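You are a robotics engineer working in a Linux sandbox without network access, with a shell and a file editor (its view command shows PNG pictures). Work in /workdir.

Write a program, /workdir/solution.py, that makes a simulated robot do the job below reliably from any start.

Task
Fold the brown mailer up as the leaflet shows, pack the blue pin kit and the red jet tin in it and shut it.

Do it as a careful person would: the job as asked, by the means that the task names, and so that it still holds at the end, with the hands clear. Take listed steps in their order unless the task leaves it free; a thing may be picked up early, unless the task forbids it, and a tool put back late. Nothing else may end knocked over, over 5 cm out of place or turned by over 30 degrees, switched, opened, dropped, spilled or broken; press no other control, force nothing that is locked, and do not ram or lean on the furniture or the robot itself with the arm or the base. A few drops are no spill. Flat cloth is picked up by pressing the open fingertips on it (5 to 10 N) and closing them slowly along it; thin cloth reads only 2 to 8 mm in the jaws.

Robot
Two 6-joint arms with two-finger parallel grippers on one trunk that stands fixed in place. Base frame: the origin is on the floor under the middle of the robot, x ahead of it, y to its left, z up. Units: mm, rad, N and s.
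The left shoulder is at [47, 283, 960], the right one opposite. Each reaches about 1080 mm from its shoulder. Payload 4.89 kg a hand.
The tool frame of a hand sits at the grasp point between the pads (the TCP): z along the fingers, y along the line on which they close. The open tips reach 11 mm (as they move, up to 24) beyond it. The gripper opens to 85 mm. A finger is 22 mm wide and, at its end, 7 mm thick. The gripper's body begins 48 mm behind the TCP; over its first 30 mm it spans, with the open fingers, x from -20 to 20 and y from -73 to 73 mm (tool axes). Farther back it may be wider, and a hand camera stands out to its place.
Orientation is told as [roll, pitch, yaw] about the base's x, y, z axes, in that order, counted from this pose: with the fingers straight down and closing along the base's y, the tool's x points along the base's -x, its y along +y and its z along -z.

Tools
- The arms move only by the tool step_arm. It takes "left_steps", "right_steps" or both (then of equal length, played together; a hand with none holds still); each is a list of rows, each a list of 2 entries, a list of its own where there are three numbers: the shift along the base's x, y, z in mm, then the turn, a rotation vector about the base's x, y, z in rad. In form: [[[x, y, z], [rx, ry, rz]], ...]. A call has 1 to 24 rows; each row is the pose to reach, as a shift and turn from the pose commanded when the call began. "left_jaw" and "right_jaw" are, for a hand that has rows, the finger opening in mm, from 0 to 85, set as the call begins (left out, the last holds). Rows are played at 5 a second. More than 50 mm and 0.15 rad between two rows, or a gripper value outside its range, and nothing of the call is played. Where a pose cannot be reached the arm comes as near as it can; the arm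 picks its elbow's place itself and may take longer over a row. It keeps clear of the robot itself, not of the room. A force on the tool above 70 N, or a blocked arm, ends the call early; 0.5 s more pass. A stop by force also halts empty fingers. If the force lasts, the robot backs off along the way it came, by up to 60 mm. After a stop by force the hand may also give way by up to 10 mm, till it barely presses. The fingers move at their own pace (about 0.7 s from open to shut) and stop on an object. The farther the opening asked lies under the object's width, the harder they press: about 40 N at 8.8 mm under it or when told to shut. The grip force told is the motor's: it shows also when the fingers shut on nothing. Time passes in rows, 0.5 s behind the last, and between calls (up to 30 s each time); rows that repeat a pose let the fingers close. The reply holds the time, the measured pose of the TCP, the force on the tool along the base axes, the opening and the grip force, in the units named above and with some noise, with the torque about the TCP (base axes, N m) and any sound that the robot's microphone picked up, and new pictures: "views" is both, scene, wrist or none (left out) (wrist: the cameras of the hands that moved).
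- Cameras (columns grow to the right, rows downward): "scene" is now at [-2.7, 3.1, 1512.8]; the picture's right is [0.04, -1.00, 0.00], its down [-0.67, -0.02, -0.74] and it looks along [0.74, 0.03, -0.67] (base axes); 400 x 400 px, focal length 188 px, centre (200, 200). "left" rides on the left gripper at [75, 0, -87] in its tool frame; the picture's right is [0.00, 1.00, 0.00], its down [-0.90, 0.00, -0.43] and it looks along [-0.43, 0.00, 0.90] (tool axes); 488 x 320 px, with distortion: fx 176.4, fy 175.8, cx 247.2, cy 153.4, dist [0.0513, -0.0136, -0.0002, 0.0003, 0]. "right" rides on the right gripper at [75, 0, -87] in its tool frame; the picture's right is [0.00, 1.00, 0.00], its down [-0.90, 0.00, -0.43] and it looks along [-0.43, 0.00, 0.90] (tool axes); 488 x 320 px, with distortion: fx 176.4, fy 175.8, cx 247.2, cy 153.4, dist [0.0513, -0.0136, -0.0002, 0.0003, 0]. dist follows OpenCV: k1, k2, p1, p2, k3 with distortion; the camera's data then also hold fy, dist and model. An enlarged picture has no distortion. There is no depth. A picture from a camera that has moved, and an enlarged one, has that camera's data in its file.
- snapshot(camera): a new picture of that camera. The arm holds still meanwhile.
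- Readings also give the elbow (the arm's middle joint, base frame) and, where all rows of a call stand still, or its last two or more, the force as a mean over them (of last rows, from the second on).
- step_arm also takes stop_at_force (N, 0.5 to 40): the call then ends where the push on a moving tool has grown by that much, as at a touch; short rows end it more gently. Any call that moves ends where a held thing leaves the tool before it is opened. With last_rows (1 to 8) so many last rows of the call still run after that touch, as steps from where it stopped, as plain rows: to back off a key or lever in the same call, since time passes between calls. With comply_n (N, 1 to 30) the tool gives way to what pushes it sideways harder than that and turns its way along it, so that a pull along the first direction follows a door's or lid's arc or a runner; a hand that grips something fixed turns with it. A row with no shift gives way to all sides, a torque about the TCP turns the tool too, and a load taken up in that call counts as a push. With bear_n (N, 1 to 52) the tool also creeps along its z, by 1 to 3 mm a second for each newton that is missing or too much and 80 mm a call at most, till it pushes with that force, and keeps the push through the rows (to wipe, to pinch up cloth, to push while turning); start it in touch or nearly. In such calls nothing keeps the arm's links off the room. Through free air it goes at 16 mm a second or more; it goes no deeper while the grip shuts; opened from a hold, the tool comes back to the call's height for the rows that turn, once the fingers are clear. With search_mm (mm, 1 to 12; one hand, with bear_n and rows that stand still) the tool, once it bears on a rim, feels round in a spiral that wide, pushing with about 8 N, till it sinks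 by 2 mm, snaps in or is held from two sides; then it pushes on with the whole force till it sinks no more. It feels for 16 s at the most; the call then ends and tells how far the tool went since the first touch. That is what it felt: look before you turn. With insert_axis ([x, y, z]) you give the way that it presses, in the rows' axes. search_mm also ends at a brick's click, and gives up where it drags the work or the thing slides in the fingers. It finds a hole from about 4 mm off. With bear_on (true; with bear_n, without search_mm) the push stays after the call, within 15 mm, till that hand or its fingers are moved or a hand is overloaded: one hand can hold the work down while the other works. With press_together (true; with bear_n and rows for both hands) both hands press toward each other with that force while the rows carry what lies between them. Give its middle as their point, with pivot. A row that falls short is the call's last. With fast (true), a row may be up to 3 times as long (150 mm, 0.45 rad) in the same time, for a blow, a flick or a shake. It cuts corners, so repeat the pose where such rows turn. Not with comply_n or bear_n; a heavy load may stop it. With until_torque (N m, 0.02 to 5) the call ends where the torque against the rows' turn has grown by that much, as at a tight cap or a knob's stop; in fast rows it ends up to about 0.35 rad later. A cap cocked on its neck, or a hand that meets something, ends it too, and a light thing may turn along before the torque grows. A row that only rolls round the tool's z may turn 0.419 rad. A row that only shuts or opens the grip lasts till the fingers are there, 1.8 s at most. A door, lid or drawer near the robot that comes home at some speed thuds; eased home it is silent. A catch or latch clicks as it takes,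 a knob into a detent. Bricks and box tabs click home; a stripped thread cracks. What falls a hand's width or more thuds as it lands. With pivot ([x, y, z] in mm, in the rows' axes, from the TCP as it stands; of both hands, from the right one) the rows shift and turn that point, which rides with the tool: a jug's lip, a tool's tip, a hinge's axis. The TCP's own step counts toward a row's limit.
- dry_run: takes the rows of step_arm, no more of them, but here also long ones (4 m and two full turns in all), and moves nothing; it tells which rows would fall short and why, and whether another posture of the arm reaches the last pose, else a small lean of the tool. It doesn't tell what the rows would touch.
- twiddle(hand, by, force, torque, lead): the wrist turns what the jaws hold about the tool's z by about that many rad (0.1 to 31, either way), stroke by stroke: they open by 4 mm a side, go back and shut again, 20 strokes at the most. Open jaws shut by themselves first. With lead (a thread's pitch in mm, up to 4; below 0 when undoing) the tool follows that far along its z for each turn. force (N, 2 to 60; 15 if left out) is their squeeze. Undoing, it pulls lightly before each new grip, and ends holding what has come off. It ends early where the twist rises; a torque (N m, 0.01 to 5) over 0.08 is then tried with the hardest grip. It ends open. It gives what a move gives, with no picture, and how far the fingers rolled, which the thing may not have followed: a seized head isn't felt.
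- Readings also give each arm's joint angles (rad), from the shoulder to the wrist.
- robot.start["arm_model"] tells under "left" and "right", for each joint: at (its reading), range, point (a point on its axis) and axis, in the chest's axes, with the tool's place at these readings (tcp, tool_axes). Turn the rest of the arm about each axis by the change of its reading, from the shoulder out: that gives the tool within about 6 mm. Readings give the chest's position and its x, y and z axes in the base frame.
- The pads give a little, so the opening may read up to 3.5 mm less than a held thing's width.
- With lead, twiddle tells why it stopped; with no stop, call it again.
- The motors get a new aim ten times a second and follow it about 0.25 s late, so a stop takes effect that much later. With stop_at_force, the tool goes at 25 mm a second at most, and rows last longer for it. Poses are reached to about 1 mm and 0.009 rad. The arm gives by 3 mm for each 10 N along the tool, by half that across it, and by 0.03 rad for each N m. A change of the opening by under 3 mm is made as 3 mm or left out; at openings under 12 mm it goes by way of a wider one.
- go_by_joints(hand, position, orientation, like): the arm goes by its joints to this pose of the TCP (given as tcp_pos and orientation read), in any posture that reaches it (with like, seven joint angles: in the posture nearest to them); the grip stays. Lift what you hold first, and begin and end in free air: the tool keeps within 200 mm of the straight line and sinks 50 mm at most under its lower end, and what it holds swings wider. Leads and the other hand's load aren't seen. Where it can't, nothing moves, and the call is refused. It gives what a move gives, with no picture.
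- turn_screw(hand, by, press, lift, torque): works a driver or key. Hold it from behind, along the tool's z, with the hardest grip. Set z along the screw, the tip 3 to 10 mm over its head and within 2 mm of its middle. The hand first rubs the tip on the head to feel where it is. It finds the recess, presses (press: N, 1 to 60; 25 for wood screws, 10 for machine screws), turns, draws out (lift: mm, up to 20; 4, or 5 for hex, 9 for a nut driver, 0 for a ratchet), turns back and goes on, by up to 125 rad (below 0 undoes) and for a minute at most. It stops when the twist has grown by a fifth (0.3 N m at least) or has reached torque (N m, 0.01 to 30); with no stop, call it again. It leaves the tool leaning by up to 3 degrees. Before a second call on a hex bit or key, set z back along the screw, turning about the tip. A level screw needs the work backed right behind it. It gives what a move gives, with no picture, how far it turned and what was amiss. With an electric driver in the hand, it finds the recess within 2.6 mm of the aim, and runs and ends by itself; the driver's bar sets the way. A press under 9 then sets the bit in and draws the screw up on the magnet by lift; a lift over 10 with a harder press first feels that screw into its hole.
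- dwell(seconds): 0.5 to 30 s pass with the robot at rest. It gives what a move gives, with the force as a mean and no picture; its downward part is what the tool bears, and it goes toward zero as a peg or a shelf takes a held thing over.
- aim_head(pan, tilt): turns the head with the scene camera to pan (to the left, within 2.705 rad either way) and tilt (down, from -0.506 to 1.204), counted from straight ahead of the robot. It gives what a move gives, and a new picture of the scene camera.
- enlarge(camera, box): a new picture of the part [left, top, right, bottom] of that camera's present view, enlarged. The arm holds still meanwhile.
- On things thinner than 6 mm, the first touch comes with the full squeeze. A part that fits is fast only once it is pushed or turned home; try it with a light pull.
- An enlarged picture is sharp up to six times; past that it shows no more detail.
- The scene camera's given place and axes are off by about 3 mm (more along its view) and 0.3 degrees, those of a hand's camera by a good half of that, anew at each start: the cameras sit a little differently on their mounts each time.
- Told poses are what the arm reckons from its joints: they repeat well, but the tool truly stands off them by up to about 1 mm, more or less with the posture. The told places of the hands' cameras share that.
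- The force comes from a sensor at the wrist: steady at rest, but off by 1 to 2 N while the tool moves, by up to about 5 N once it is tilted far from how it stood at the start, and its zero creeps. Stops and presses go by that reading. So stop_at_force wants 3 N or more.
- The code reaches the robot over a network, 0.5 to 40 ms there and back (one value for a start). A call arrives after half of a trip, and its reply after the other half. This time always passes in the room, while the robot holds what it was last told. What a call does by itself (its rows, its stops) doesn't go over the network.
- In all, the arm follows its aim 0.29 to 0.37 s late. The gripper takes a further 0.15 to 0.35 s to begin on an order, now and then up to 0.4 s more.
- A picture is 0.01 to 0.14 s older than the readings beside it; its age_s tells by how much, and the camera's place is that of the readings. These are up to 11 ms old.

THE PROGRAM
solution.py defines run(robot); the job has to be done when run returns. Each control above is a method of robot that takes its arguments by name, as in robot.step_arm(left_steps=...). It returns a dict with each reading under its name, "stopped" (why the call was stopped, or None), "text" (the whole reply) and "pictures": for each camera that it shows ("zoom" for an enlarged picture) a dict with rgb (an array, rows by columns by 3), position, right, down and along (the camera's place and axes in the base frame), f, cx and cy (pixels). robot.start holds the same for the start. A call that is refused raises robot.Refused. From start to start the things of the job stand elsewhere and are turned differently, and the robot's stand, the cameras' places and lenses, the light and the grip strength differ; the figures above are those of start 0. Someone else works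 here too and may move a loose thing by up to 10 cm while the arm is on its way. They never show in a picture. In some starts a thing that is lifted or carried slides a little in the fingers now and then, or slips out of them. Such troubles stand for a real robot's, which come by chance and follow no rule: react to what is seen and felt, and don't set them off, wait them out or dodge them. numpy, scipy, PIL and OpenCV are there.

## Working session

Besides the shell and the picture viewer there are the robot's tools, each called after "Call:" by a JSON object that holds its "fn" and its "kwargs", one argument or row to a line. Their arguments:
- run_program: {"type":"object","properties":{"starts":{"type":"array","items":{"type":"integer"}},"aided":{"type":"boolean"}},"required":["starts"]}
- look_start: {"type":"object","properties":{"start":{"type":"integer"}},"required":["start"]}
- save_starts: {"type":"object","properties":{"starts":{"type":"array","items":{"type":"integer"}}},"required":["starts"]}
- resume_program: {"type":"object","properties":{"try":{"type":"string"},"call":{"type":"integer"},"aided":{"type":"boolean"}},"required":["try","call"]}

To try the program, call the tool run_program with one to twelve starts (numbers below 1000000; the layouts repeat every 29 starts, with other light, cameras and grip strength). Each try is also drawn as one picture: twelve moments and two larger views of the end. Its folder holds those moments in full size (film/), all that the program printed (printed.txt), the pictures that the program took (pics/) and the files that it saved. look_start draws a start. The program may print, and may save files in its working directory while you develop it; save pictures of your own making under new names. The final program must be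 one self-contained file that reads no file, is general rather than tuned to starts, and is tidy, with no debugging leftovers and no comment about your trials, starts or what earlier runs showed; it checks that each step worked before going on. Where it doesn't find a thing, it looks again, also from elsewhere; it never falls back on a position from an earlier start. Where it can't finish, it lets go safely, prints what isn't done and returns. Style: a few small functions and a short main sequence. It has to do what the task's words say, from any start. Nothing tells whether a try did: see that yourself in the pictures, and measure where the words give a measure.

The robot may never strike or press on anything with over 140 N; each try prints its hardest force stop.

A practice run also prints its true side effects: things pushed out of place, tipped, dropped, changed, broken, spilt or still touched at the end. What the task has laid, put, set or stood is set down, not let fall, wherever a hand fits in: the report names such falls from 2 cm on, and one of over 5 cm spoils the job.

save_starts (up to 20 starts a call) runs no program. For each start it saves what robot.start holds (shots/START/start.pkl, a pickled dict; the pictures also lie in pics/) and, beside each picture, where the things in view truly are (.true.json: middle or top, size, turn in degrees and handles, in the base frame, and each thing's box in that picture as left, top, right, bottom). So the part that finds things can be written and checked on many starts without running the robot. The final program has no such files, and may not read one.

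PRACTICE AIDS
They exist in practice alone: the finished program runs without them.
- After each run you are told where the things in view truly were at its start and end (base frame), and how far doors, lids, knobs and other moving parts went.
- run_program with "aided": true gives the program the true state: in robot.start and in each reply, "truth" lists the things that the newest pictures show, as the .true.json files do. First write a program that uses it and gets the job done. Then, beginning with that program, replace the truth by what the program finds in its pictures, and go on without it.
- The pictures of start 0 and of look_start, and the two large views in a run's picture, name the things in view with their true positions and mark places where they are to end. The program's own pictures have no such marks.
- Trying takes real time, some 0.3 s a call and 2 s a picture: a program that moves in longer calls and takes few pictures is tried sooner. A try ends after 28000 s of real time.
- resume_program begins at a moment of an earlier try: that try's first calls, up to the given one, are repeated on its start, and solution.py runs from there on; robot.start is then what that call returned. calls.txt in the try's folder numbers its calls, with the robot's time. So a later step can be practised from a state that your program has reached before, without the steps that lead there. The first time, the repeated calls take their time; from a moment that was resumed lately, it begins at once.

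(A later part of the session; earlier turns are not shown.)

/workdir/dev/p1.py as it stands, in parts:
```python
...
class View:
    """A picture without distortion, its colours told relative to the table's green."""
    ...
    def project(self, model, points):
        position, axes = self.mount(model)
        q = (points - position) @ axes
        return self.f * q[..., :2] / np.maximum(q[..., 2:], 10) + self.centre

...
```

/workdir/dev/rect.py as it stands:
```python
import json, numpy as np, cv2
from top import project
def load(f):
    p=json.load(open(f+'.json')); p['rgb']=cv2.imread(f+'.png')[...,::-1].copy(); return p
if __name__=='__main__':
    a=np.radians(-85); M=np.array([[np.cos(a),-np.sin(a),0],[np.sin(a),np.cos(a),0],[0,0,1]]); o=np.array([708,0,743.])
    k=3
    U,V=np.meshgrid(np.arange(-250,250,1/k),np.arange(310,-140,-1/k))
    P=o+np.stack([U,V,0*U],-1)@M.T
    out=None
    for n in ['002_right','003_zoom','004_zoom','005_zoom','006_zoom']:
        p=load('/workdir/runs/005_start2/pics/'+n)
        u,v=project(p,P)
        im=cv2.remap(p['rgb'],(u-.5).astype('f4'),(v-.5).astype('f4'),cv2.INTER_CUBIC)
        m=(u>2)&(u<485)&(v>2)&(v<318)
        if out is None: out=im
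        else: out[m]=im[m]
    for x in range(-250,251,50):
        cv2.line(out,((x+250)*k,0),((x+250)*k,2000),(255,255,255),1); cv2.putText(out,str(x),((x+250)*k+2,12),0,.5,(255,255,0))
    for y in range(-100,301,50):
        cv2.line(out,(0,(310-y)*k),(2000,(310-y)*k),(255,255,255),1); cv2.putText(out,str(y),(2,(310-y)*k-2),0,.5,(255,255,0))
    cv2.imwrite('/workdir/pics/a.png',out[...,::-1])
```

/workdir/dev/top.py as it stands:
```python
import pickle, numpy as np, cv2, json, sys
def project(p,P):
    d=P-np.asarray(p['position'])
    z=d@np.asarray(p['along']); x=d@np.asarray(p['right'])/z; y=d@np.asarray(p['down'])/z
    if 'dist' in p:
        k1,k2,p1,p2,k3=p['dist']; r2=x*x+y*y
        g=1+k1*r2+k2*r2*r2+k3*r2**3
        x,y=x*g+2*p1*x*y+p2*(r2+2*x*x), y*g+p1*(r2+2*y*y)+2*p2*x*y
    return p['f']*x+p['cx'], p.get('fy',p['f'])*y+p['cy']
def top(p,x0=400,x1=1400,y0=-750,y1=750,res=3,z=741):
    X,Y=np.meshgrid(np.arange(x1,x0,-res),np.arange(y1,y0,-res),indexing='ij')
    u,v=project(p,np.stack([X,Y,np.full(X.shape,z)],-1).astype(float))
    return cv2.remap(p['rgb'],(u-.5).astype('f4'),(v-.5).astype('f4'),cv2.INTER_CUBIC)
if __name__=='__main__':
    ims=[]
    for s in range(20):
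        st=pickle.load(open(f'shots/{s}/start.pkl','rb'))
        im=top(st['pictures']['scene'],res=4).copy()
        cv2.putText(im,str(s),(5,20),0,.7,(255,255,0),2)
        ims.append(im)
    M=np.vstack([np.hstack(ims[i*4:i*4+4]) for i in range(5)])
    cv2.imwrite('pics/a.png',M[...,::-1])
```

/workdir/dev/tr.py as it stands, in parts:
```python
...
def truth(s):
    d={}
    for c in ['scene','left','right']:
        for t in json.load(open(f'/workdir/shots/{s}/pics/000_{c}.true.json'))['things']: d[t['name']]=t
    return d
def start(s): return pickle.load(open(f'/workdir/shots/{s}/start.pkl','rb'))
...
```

```bash
cd /workdir; cut -c1-175 runs/021_start2/log.txt | head -82
```

```text
1  t4 l[-195.9,75.4,10.0] w0 F[0.1,-0.9,0.2] r[194.9,75.4,9.8] w0 F[-0.3,-0.2,1.0]  
2 touch t6 lF[-0.2,-0.8,-0.2] r[194.8,75.6,0.2] w0 F[0.5,1.1,1.1]  stopped in row 8 (right hand): 
3 touch t8 l[-195.7,75.6,-0.5] w0 F[-1.0,-0.3,0.1] rF[0.1,1.0,0.5]  stopped in row 8 (left hand): 
4 pull t12 l[-195.9,63.9,-0.2] w0 F[-0.5,0.7,-0.4] r[194.4,64.3,0.9] w0 F[-0.1,0.7,0.0]  
5  t14 l[-196.1,69.6,129.7] w0 F[-0.3,0.2,0.2] r[194.8,70.4,130.4] w0 F[0.4,0.2,0.2]  
6 PIC   ([-1.0,0.0,2.0],-90.0,0)
7 ready t17 l[-6.1,22.5,15.6] w0 F[-0.4,-0.4,1.4] r[29.9,-109.5,-29.2] w0 F[-1.2,-1.0,-0.9]  
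8 pinned t19 l[-6.3,22.3,4.6] w0 F[-1.8,-7.0,21.3] rF[-1.2,-1.0,-0.9] 
9 scoop t22 lF[-0.2,-1.4,22.4] r[29.7,-105.3,22.0] w0 F[-1.1,-5.0,-3.9] 
10 over t25 lF[0.6,1.7,18.4] r[29.5,-24.7,35.4] w0 F[-0.6,-9.3,4.5] 
11 PIC  fw=140 lfe=-10 rfe=-10 ([1.0,3.0,1.0],-89.0,0)
12 more t26 lF[1.0,2.9,17.8] r[29.3,-21.4,32.5] w0 F[0.4,-11.6,7.3] 
13 PIC  fw=145 lfe=-22 rfe=-22 ([2.0,3.0,1.0],-89.0,0)
14 more t27 lF[0.8,3.4,18.0] r[29.3,-19.7,29.8] w0 F[1.9,-12.1,10.3] 
15 PIC  fw=148 lfe=-31 rfe=-31 ([1.0,3.0,1.0],-89.0,0)
17 release t36 lF[-1.1,1.8,20.1] r[59.3,-100.8,110.2] w0 F[-0.7,-0.6,-0.2] 
18 unpin t38 l[-31.3,9.8,109.8] w0 F[-0.1,-0.4,1.0] rF[-1.3,-0.7,0.4] 
19 PIC free fw=88 lfe=-20 rfe=-20 ([1.0,2.0,2.0],-89.0,0)
20 over wall t42 l[-36.2,-65.2,107.2] w40 F[0.2,-0.1,0.5] r[124.7,248.8,55.1] w0 F[2.8,-1.2,1.1]  
21 down t43 l[-35.7,-58.8,32.4] w40 F[-0.8,0.2,0.7] rF[3.0,-1.4,0.8] 
22 grip t45 l[-35.3,-58.9,31.0] w3 F[-0.9,-0.4,0.8] rF[3.1,-1.7,0.6] 
23 tip t50 l[-35.8,-83.5,14.6] w3 F[0.9,-0.8,2.9] rF[3.1,-1.2,0.8] 
24 under lid t51 lF[1.7,-0.5,2.5] r[61.8,249.4,42.3] w0 F[2.8,-1.3,0.6] 
25 level t56 l[-35.8,-54.2,31.4] w3 F[-0.7,-1.1,0.9] rF[2.9,-1.6,0.1] 
26  t58 l[-36.0,-54.3,31.4] w24 F[-1.0,-1.7,0.7] rF[3.1,-1.2,0.3] 
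27 off t59 l[-36.1,-49.3,101.4] w24 F[-0.3,-1.1,0.3] rF[2.9,-1.3,0.2] 
28 to pin t62 l[44.6,-17.3,24.9] w0 F[-0.1,0.1,1.4] rF[3.0,-1.7,0.0] 
29 pinned t65 l[44.5,-17.3,4.6] w0 F[-2.0,-0.9,18.7] rF[3.5,-1.6,-1.0] 
30 lid up t68 lF[-1.9,1.1,18.4] r[61.6,161.2,154.1] w0 F[3.0,0.7,0.3] 
31 lid up t70 lF[-1.9,1.2,18.4] r[61.8,51.5,186.1] w0 F[1.5,-0.0,0.4] 
32 slide t73 lF[-1.6,0.9,18.6] r[74.9,64.9,53.4] w0 F[3.6,2.0,3.4] 
33 over t76 lF[-2.6,-9.3,19.9] r[76.7,25.4,35.8] w0 F[5.3,14.7,8.9] 
34 more t78 lF[-2.3,-9.4,19.8] r[76.3,23.1,32.9] w0 F[5.5,15.8,12.6] 
35 PIC  bw=144 fw=85 lfe=-11 l=-55 rbe=-20 rfe=-12 ([-1.0,2.0,1.0],-90.0,0)
36 more t79 lF[-2.4,-9.1,19.7] r[76.6,22.1,31.8] w0 F[4.4,17.9,19.5] 
37 PIC  bw=146 fw=85 lfe=-11 l=-58 rbe=-22 rfe=-12 ([-1.0,2.0,1.0],-90.0,0)
39 release t89 lF[-1.3,-8.0,19.9] r[189.8,100.3,89.9] w0 F[2.8,-0.5,1.2] 
40 PIC free bw=81 fw=85 lbe=-12 lfe=-11 l=-30 rbe=-9 rfe=-12 ([-1.0,2.0,1.0],-90.0,0)
41  t92 l[45.8,-20.2,100.9] w0 F[0.3,-0.6,0.4] r[174.3,0.6,109.6] w0 F[1.7,-0.5,0.5]  
42 to pin t95 l[-16.4,0.2,15.4] w0 F[-0.4,-0.4,0.9] r[175.3,0.1,109.6] w0 F[1.7,-0.8,0.0]  
43 pinned t97 l[-16.2,0.3,2.9] w0 F[-2.3,-4.6,20.6] rF[1.7,-1.0,0.4] 
44 to ear t99 lF[-1.3,-4.6,20.2] r[128.8,-88.4,22.2] w0 F[2.1,-1.2,0.6] 
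45 ear t102 lF[-1.8,-4.2,20.6] r[101.3,-25.0,22.5] w0 F[3.2,-1.0,0.7] 
46 ear over t104 lF[-1.5,-4.2,20.1] r[68.9,-33.1,22.2] w0 F[2.7,-0.6,0.5] 
48 ear back t112 lF[-1.6,-3.8,20.2] r[175.0,-20.2,100.3] w0 F[1.3,-0.9,0.5] 
49 to ear t115 lF[-1.2,-3.9,20.1] r[128.3,88.3,22.1] w0 F[1.3,-0.9,0.8] 
50 ear t117 lF[-1.7,-3.8,20.3] r[100.9,25.0,22.2] w0 F[3.0,-1.0,0.9] 
51 ear over t119 lF[-1.1,-3.8,20.2] r[69.1,33.0,23.0] w0 F[2.4,-1.8,1.0] 
53 ear back t129 lF[-1.2,-3.3,20.3] r[175.2,20.5,99.6] w0 F[2.1,-0.5,0.1] 
54  t130 l[-16.3,-0.1,23.4] w0 F[-0.0,-0.5,0.2] rF[1.6,-0.5,0.5] 
55 PIC ears bw=75 fw=77 lbe=-12 lfe=-11 l=-30 rbe=85 rfe=89 ([0.0,1.0,1.0],-90.0,0)
56  t133 l[-175.8,0.1,110.5] w0 F[-0.2,-0.8,2.1] r[175.1,20.8,110.0] w0 F[1.6,-1.3,0.3]  
57 to pin t136 l[-175.6,0.1,110.5] w0 F[-0.0,-0.8,2.1] r[14.8,0.1,15.7] w0 F[0.5,0.1,-0.2]  
58 pinned t138 lF[0.1,-0.6,1.9] r[15.2,0.3,3.6] w0 F[2.9,-5.0,22.8] 
59 to ear t140 l[-129.5,-89.2,21.8] w0 F[0.1,-1.0,1.3] rF[2.2,-4.4,22.4] 
60 ear t143 l[-102.1,-25.8,22.3] w0 F[-0.8,-1.2,1.8] rF[2.6,-4.6,22.6] 
61 ear over t145 l[-69.7,-33.2,22.0] w0 F[-0.9,0.2,1.8] rF[2.5,-4.5,22.5] 
63 ear back t154 l[-175.4,-19.4,99.9] w0 F[-0.9,-0.7,0.8] rF[2.7,-4.0,22.5] 
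64 to ear t156 l[-129.3,88.2,21.1] w0 F[-0.3,-1.4,1.6] rF[5.5,-4.6,22.3] 
65 ear t159 l[-101.9,25.8,22.0] w0 F[-1.2,0.1,1.5] rF[5.5,-4.5,22.3] 
66 ear over t161 l[-69.4,33.4,21.8] w0 F[-1.3,-2.1,2.4] rF[5.4,-4.3,22.3] 
68 ear back t170 l[-175.9,20.0,99.7] w0 F[-0.4,-0.9,1.3] rF[4.7,-3.7,21.8] 
69 PIC ears bw=75 fw=78 lbe=84 lfe=89 l=-30 rbe=85 rfe=89 ([3.0,1.0,1.0],-91.0,0)
70 nudge t174 l[-123.1,85.5,123.3] w0 F[-0.8,-0.4,0.0] rF[4.6,-3.6,22.2] 
71 PIC  bw=92 fw=78 lbe=84 lfe=89 llw=7 l=-20 rbe=85 rfe=89 ([3.0,1.0,1.0],-91.0,0)
72  t176 l[-185.7,130.3,109.5] w0 F[0.1,-1.4,1.6] rF[4.8,-3.3,22.2] 
73  t176 lF[-0.2,-0.2,1.3] r[15.1,0.6,23.7] w0 F[0.1,0.5,-0.7] 
74 PIC ears bw=82 fw=78 lbe=84 lfe=89 l=-26 rbe=85 rfe=89 ([2.0,1.0,1.0],-91.0,0)
75  t178 l[-190.0,126.6,120.0] w0 F[-0.4,-0.4,1.0] r[13.0,-0.5,119.8] w0 F[0.4,0.4,-0.8]  
76 over wall t182 l[-36.1,-65.3,107.3] w40 F[-0.4,-0.3,0.7] r[255.1,0.3,29.7] w0 F[1.6,-0.7,0.3]  
77 down t185 l[-36.2,-58.4,32.8] w40 F[0.1,-0.3,1.7] rF[1.6,-0.4,0.4] 
78 grip t187 l[-35.7,-59.1,30.9] w3 F[0.1,0.1,1.5] rF[1.6,-0.3,0.3] 
79 tip t188 l[-42.1,-58.5,42.2] w3 F[0.5,-1.4,1.8] rF[1.5,0.0,0.4] 
80 under t190 lF[0.5,-1.2,1.6] r[214.1,0.1,8.3] w0 F[2.1,-0.7,0.4] 
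81 level t192 l[-35.6,-58.4,32.0] w3 F[-0.8,-0.6,0.9] r[213.8,-0.1,20.5] w0 F[1.3,-1.4,-0.3]  
82 flap up t195 lF[-0.9,-0.7,1.3] r[115.5,0.0,116.5] w0 F[2.4,-0.4,-0.1] 
83 crease t198 lF[-1.2,-0.7,-0.1] r[51.6,0.2,65.3] w0 F[1.6,-0.5,3.4] 
84 PIC  bw=79 fw=86 lbe=84 lfe=89 l=-27 rbe=96 rfe=91 riw=30 row=90 rwt=68 ([-0.0,1.0,2.0],-91.0,0)
85 back t201 lF[-1.2,-0.3,1.3] r[155.1,0.4,50.1] w0 F[1.5,-0.5,0.5] 
86  t203 lF[-1.2,-0.2,1.0] r[138.1,0.7,56.6] w62 F[2.4,-1.2,0.4] 
87 spread t205 lF[-1.7,-0.4,0.5] r[85.5,-0.1,65.6] w62 F[2.4,-0.7,0.4] 
88 PIC  bw=79 fw=85 lbe=84 lfe=89 rbe=89 rfe=90 riw=13 row=90 rwt=40 ([0.0,0.0,2.0],-91.0,0)
```

```bash
cd /workdir/dev; cat > v5.py <<'P'
from tr import *
from rect import load
exec(open('p0.py').read()+open('p1.py').read())
tiles=[]
def tile(v,m,P,r=70):
    c=v.project(m,np.array(P,float)); k=v.f*r/np.linalg.norm(P-v.position)
    if not(0<c[0]<v.rgb.shape[1] and 0<c[1]<v.rgb.shape[0]): return
    A=np.array([[60/k,0,60-c[0]*60/k],[0,60/k,60-c[1]*60/k]])
    w=lambda im:cv2.warpAffine(im,A,(120,120),flags=cv2.INTER_NEAREST)
    cl=np.zeros_like(v.rgb); cl[v.table]=(0,90,0); cl[v.card]=(130,100,40)
    cl[(v.yellow<-.4)&(v.red<.15)]=(80,160,255); cl[(v.yellow<-.6)&(v.red<.15)]=(0,0,255)
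    cl[(v.red>.55)&(v.yellow<.3*v.red-.15)]=(255,150,150); cl[(v.red>.75)&(v.yellow<.3*v.red-.15)]=(255,0,0)
    tiles.append(np.vstack([w(v.rgb),w(cl)]))
for s in range(0,29,3):
    st=start(s); d=truth(s); m={}
    for c,n in (('left','blue pin kit'),('right','red jet tin'),('scene','blue pin kit'),('scene','red jet tin')):
        tile(View(c,st['pictures'][c],m),m,d[n]['centre'])
import glob
for f in sorted(glob.glob('/workdir/runs/026_start2/pics/*.png'))[:12]:
    v=View('scene',load(f[:-4]),{})
    for P in ((772,-315,749),(632,-30,752),(789,340,749))[:2]: tile(v,{},np.array(P))
tiles=tiles[:52]
while len(tiles)%13: tiles.append(tiles[0]*0)
cv2.imwrite('/workdir/pics/a.png',np.vstack([np.hstack(tiles[i:i+13]) for i in range(0,len(tiles),13)])[...,::-1])
P
python3 v5.py
```

```text
(no output)
```

View /workdir/pics/a.png

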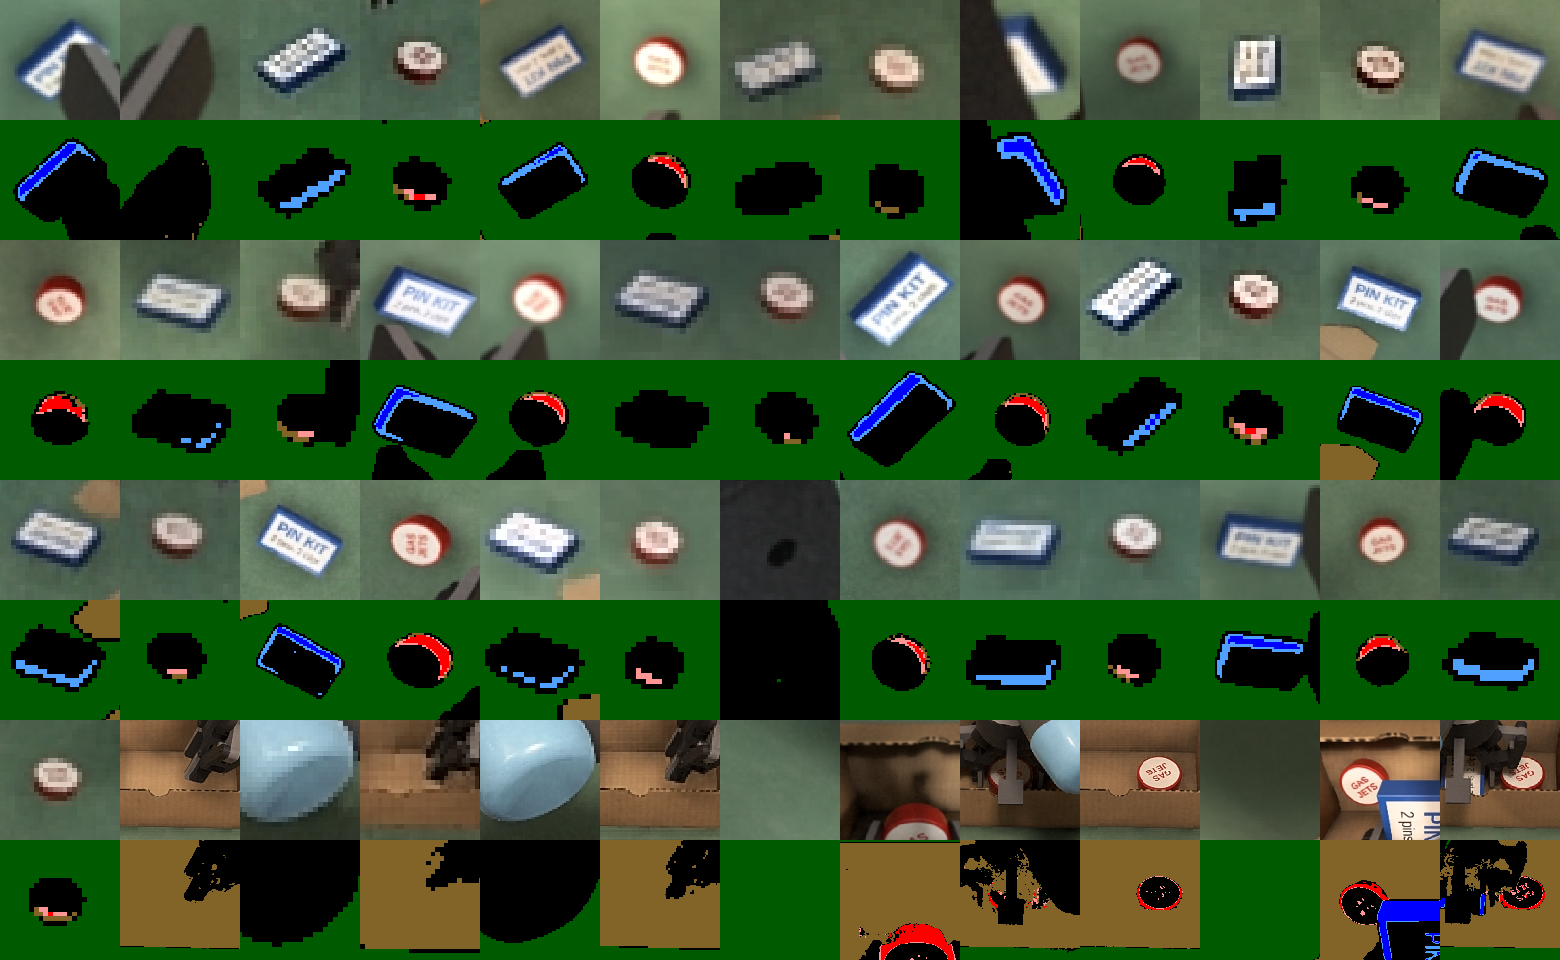

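```bash
cd /workdir; grep -h PIC runs/022_start2/log.txt | cut -c1-150 | head -14; echo; cut -c1-150 runs/025_start2/log.txt | sed -n '10,80p' | grep -E "PIC|let go|spread|roll|nudge"; echo; cut -c1-170 runs/026_start2/log.txt | sed -n '2,66p'
```

```text
2 PIC  bw=82 fw=78 lbe=84 lfe=89 l=-26 rbe=85 rfe=89 ([-0.0,1.0,1.0],-91.0,0)
9 PIC  bw=92 fw=92 lbe=84 lfe=89 l=12 rbe=85 rfe=89 ([1.0,-1.0,9.0],-91.0,8)
11 PIC  bw=84 fw=85 lbe=84 lfe=89 rbe=85 rfe=89 ([0.0,0.0,2.0],-91.0,0)
18 PIC  bw=83 fw=83 lbe=84 lfe=89 rbe=94 rfe=94 riw=22 row=91 rwt=83 ([-13.0,-2.2,5.0],-91.0,3)
20 PIC  bw=83 fw=83 lbe=84 lfe=89 low=2 rbe=85 rfe=89 riw=8 row=46 rwt=41 ([-13.0,-1.2,7.0],-91.0,3)
23 PIC  bw=91 fw=84 lbe=84 lfe=89 rbe=88 rfe=89 riw=8 ([-13.0,-1.2,7.0],-91.0,3)
25 PIC  bw=85 fw=83 lbe=84 lfe=89 low=2 rbe=85 rfe=89 riw=8 row=46 ([-13.0,-1.2,7.0],-91.0,3)
30 PIC  bw=84 fw=83 lbe=84 lfe=89 low=2 rbe=89 rfe=89 riw=15 row=86 rwt=87 ([-13.0,-1.2,6.0],-91.0,3)
33 PIC  bw=84 fw=83 lbe=84 lfe=89 rbe=89 rfe=89 riw=54 row=88 rwt=88 ([-14.0,-2.2,4.0],-91.0,3)
36 PIC  bw=84 fw=84 lbe=84 lfe=89 rbe=89 rfe=89 riw=74 row=89 rwt=90 ([-13.0,-1.2,5.0],-91.0,2)
39 PIC  bw=84 fw=84 lbe=84 lfe=89 rbe=89 rfe=89 riw=75 row=89 rwt=90 ([-9.0,-0.2,6.0],-92.0,3)
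41 PIC  bw=84 fw=85 lbe=84 lfe=89 rbe=89 rfe=89 riw=75 row=89 rwt=89 ([-8.0,-0.1,6.0],-92.0,3)
43 PIC  bw=84 fw=85 lbe=84 lfe=89 rbe=89 rfe=89 riw=76 row=89 rwt=88 ([-8.0,-0.1,6.0],-92.0,3)
48 PIC free bw=83 fw=84 lbe=84 lfe=88 rbe=86 rfe=87 riw=55 row=50 rwt=52 ([2.0,1.0,1.0],-94.0,0)

14 PIC free bw=88 fw=89 lbe=84 lfe=89 rfe=90 riw=98 row=90 rwt=81 ([0.0,0.0,1.0],-91.0,0)
23 PIC  bw=88 fw=90 lbe=84 lfe=89 rfe=90 riw=98 row=90 rwt=81 ([1.0,-1.0,20.0],-91.0,10)
25 PIC  bw=88 fw=90 lbe=84 lfe=89 liw=6 low=13 lwt=7 rfe=90 riw=98 row=90 rwt=81 ([-1.0,-1.0,3.0],-91.0,0)
27 PIC  bw=88 fw=90 lbe=88 lfe=89 liw=5 low=80 lwt=6 rfe=90 riw=98 row=90 rwt=81 ([-1.0,-1.0,2.0],-91.0,0)
29 PIC  fw=90 lbe=90 lfe=90 liw=11 low=90 lwt=85 rfe=90 riw=98 row=90 rwt=81 ([0.0,0.0,2.0],-91.0,0)
31 let go t288 lF[0.1,-1.1,1.7] r[35.7,-55.2,31.5] w20 F[1.2,-0.1,0.0] 
32 PIC  bw=88 fw=90 lfe=89 low=47 lwt=41 rfe=90 riw=98 row=90 rwt=81 ([0.0,0.0,1.0],-91.0,0)
36 nudge t296 l[-65.9,62.0,189.8] w0 F[-0.5,0.7,1.4] rF[0.4,-0.4,0.7] 
37 PIC  bw=89 fw=90 lbe=85 lfe=89 l=3 rfe=90 riw=98 row=90 rwt=81 ([0.0,-1.0,2.0],-91.0,1)
39 PIC  bw=89 fw=90 lbe=85 lfe=89 lwt=41 l=3 rfe=90 riw=98 row=90 rwt=81 ([0.0,-1.0,2.0],-91.0,1)
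40 PIC  bw=89 fw=90 lbe=85 lfe=89 lwt=41 l=3 rfe=90 riw=98 row=90 rwt=81 ([0.0,-1.0,2.0],-91.0,1)
43 spread t307 l[-85.1,0.2,65.0] w62 F[-0.5,-0.5,2.0] rF[1.0,-0.1,0.1] 
44 roll t309 l[-80.8,0.3,44.7] w63 F[0.6,-0.1,4.2] rF[0.7,-0.2,0.0] 
45 PIC  bw=89 fw=89 lbe=89 lfe=89 liw=8 low=88 lwt=81 rfe=90 riw=98 row=90 rwt=81 ([0.0,0.0,1.0],-91.0,0)
51 PIC  bw=89 fw=89 lbe=89 lfe=89 liw=61 low=89 lwt=98 rfe=90 riw=98 row=90 rwt=81 ([0.0,0.0,2.0],-91.0,0)
53 PIC  bw=89 fw=89 lbe=89 lfe=89 liw=80 low=89 lwt=86 rfe=90 riw=98 row=90 rwt=81 ([0.0,0.0,2.0],-91.0,0)
55 PIC  bw=89 fw=89 lbe=89 lfe=90 liw=94 low=89 lwt=76 rfe=90 riw=98 row=90 rwt=81 ([-1.0,-0.0,1.0],-91.0,0)
57 PIC  bw=89 fw=89 lbe=90 lfe=90 liw=100 low=90 lwt=80 rfe=90 riw=98 row=90 rwt=81 ([0.0,0.0,2.0],-91.0,0)
59 PIC  bw=89 fw=89 lbe=90 lfe=90 liw=99 low=90 lwt=82 rfe=90 riw=98 row=90 rwt=81 ([1.0,0.0,2.0],-91.0,0)
61 PIC  bw=89 fw=89 lbe=90 lfe=90 liw=99 low=90 lwt=81 rfe=90 riw=98 row=90 rwt=81 ([0.0,0.0,2.0],-91.0,0)
67 PIC  fw=89 lbe=90 lfe=90 liw=98 low=90 lwt=82 rfe=90 riw=98 row=90 rwt=81 ([0.0,0.0,1.0],-91.0,0)
69 PIC  fw=89 lbe=90 lfe=90 liw=98 low=90 lwt=82 rfe=90 riw=98 row=90 rwt=81 ([0.0,0.0,1.0],-91.0,0)
71 PIC  fw=89 lbe=90 lfe=90 liw=96 low=90 lwt=84 rfe=90 riw=98 row=90 rwt=81 ([0.0,0.0,2.0],-91.0,0)
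75 PIC free fw=89 lbe=90 lfe=90 liw=96 low=90 lwt=84 rfe=90 riw=98 row=90 rwt=81 ([0.0,0.0,1.0],-91.0,0)

3  t339 l[-199.9,-20.5,130.3] w0 F[0.6,0.5,0.6] rF[0.9,-0.2,-0.2] 
4 over t344 lF[0.0,-0.5,0.4] r[311.1,145.8,59.1] w77 F[-0.2,-0.0,-0.1] 
5 down t345 lF[0.2,-0.5,0.4] r[311.6,145.9,11.8] w77 F[-0.5,0.1,-0.5] 
6 grip t348 lF[0.4,-0.7,0.5] r[311.6,147.2,5.5] w52 F[-0.8,0.3,-0.2] 
7 carry t351 lF[-0.4,-0.5,0.4] r[12.3,3.6,90.1] w52 F[-0.2,0.6,-0.9] 
8 PIC  lwt=84 riw=98 rwt=81 ([0.0,0.0,1.0],-91.0,0)
9 in t353 lF[-0.1,-0.5,0.4] r[12.2,3.8,19.9] w52 F[-0.8,-0.0,-1.4] 
10 set t355 lF[-0.1,-0.4,0.4] r[12.1,4.1,8.1] w52 F[-0.7,0.7,0.2]  stopped in row 7 (right hand): 
11 open t356 lF[0.1,-0.2,0.0] r[12.1,3.7,11.2] w61 F[-0.4,0.6,-0.3] 
12 PIC  liw=96 riw=98 rwt=81 ([0.0,0.0,1.0],-91.0,0)
13 up t358 lF[0.0,-0.4,0.4] r[12.4,3.5,91.9] w61 F[-0.5,0.1,-0.6] 
14  t360 lF[0.3,-0.5,0.8] r[-32.8,3.9,85.1] w0 F[-0.3,0.3,-0.4] 
15 push t364 lF[0.3,-0.3,0.7] r[2.0,3.6,100.2] w0 F[-0.4,0.7,-0.9] 
16  t365 lF[0.5,-0.1,0.5] r[200.4,-20.6,130.4] w0 F[0.4,-0.2,0.1] 
17 PIC packed liw=96 lwt=84 riw=98 rwt=81 ([0.0,0.0,1.0],-91.0,0)
[[-343.7,153.0,9.0,-41.0],[44.9,6.8,12.0,121.0]]
18 over t369 l[-344.5,151.3,58.9] w76 F[0.3,-0.3,0.8] rF[-0.1,-0.1,0.1] 
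19 down t371 l[-344.5,151.5,11.9] w76 F[-0.6,0.3,1.3] rF[-0.0,0.2,-0.3] 
20 grip t373 l[-343.8,152.6,5.6] w50 F[-0.3,-0.0,1.2] rF[0.2,0.0,-0.3] 
21 carry t377 l[-19.4,3.4,90.4] w50 F[0.7,0.2,-2.1] rF[0.2,0.1,0.2] 
22 PIC  liw=96 lwt=84 riw=98 rwt=81 ([0.0,0.0,1.0],-91.0,0)
23 in t378 l[-19.6,3.5,19.5] w50 F[0.9,0.9,-0.3] rF[0.3,0.1,0.1] 
24 set t380 l[-19.2,4.0,8.5] w50 F[-0.5,-0.1,1.1] rF[0.5,0.1,0.2]  stopped in row 7 (left hand): 
25 open t382 l[-19.4,3.5,11.3] w58 F[-0.3,-0.4,-0.4] rF[0.3,-0.1,0.1] 
26 PIC  liw=96 lwt=84 riw=98 rwt=81 ([0.0,0.0,1.0],-91.0,0)
27 up t384 l[-19.4,3.3,91.8] w58 F[0.2,-0.3,-0.1] rF[0.3,0.2,0.1] 
28  t385 l[-201.8,-20.9,134.9] w58 F[0.9,-1.0,0.1] rF[0.4,0.4,0.6] 
29 PIC packed liw=96 lwt=84 riw=98 rwt=81 ([0.0,0.0,1.0],-91.0,0)
[[-19.1,4.7,12.0,-1.0],[48.9,6.9,12.0,122.0]]
30  t387 lF[0.9,-0.7,0.2] r[175.3,-9.8,135.6] w0 F[1.9,-1.2,0.5] 
31 over flap t391 l[15.2,59.3,260.9] w40 F[-0.5,0.1,0.4] r[175.2,84.6,135.7] w0 F[2.0,-0.6,-0.3]  
32 down t393 l[15.1,58.4,198.3] w40 F[-0.0,0.1,0.2] r[124.1,85.2,128.4] w0 F[1.8,-0.4,0.3]  
33 grip t395 l[15.5,58.4,196.4] w3 F[0.5,0.2,0.3] rF[1.8,-0.7,0.3] 
34 wing t398 lF[-1.7,-0.8,0.4] r[92.7,16.4,129.0] w0 F[3.7,0.1,0.2] 
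35 PIC  liw=96 lwt=84 l=-2 riw=98 rlw=85 rwt=81 ([-1.9,-5.0,2.0],-92.0,0)
36 wing over t400 lF[-1.5,0.9,0.5] r[54.3,30.0,128.4] w0 F[3.0,-2.0,0.0] 
37 PIC  liw=96 lwt=84 l=-2 riw=98 rlw=158 rwt=81 tf=2 ([-1.9,-4.0,2.0],-91.0,0)
39 wing back t407 lF[-0.5,0.5,0.0] r[175.6,9.9,135.4] w0 F[1.9,-1.0,0.4] 
40 PIC  liw=96 lwt=84 l=-2 riw=98 rlw=92 rwt=81 ([-0.9,-3.0,2.0],-91.0,0)
41  t409 l[15.1,58.1,197.0] w30 F[0.1,0.1,0.1] rF[1.7,-0.8,0.6] 
42 off t412 l[-190.5,-0.7,265.6] w30 F[0.4,0.2,1.5] rF[1.6,-1.1,0.5] 
43 PIC  lwt=84 l=-2 riw=98 rlw=92 rwt=81 ([-0.9,-3.0,1.0],-91.0,0)
44  t414 l[-175.4,-10.2,135.6] w0 F[-0.5,-0.1,2.3] rF[2.0,-0.4,0.5] 
45 over flap t418 l[-174.8,84.6,135.3] w0 F[-0.1,-0.7,1.4] r[-14.8,58.7,260.5] w40 F[0.5,0.1,0.1]  
46 down t420 l[-123.4,85.0,128.2] w0 F[-0.0,0.1,1.9] r[-14.8,58.6,198.0] w40 F[0.3,0.4,0.2]  
47 grip t422 lF[-0.2,0.1,2.1] r[-15.1,58.6,196.2] w3 F[0.7,0.6,0.7] 
48 wing t425 l[-92.4,15.7,128.4] w0 F[-1.5,0.8,1.0] rF[1.7,-0.6,0.5] 
49 PIC  liw=96 llw=86 lwt=84 l=-2 riw=98 rlw=92 rwt=81 ([2.1,-5.0,2.0],-90.0,0)
50 wing over t427 l[-54.0,30.0,128.4] w0 F[-1.6,-1.8,1.6] rF[1.8,1.3,0.2] 
51 PIC  liw=96 llw=158 lwt=84 l=-2 riw=98 rlw=92 rwt=81 tf=2 ([1.1,-4.0,2.0],-91.0,0)
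53 wing back t434 l[-175.2,9.2,135.3] w0 F[0.2,-0.9,2.6] rF[0.5,0.8,0.5] 
54 PIC  liw=96 llw=92 lwt=84 riw=98 rlw=92 rwt=81 ([1.0,-2.0,2.0],-91.0,0)
55 backstop t437 l[-14.7,69.3,44.3] w0 F[-0.8,-0.7,1.3] rF[-0.4,0.5,0.4] 
56 twist t442 lF[-0.5,0.7,0.4] r[-14.8,35.3,175.3] w3 F[1.0,-3.1,-1.3] 
57 PIC  liw=96 llw=92 lwt=84 riw=98 rlw=92 rwt=81 tf=88 ([1.0,1.0,1.0],-91.0,0)
59 untwist t448 lF[-0.9,-0.1,1.3] r[-15.0,41.3,189.2] w3 F[-1.1,-0.6,2.1] 
60  t450 lF[-0.7,-0.5,1.2] r[-14.9,40.5,189.3] w30 F[-1.2,-0.9,-1.5] 
61 off t451 lF[-0.6,-0.3,1.4] r[-14.8,-6.8,229.9] w30 F[-1.2,0.1,-1.6] 
62 PIC  liw=96 llw=92 lwt=84 riw=98 rlw=92 rwt=81 tf=49 ([0.0,0.0,1.0],-91.0,0)
63 over lid t453 lF[-0.6,-0.2,1.7] r[0.1,31.5,241.9] w80 F[0.7,0.4,0.6] 
64  t455 lF[-0.2,-0.0,1.7] r[0.2,31.4,166.8] w80 F[0.8,0.8,0.5] 
65 lid down t457 lF[-0.5,0.2,1.6] r[0.2,-54.7,135.6] w81 F[0.6,1.6,2.5] 
66 PIC  bw=91 liw=96 llw=92 lwt=84 l=45 riw=98 rlw=92 rwt=81 tf=49 ([0.1,-5.0,1.0],-90.0,0)
67 slide t460 lF[-0.2,-0.1,1.6] r[-0.4,-38.4,125.3] w85 F[-0.1,-3.2,13.6] 
68 PIC  liw=96 llw=92 lwt=84 l=44 riw=98 rlw=92 rwt=81 tf=59 ([0.1,-5.0,2.0],-90.0,0)
```

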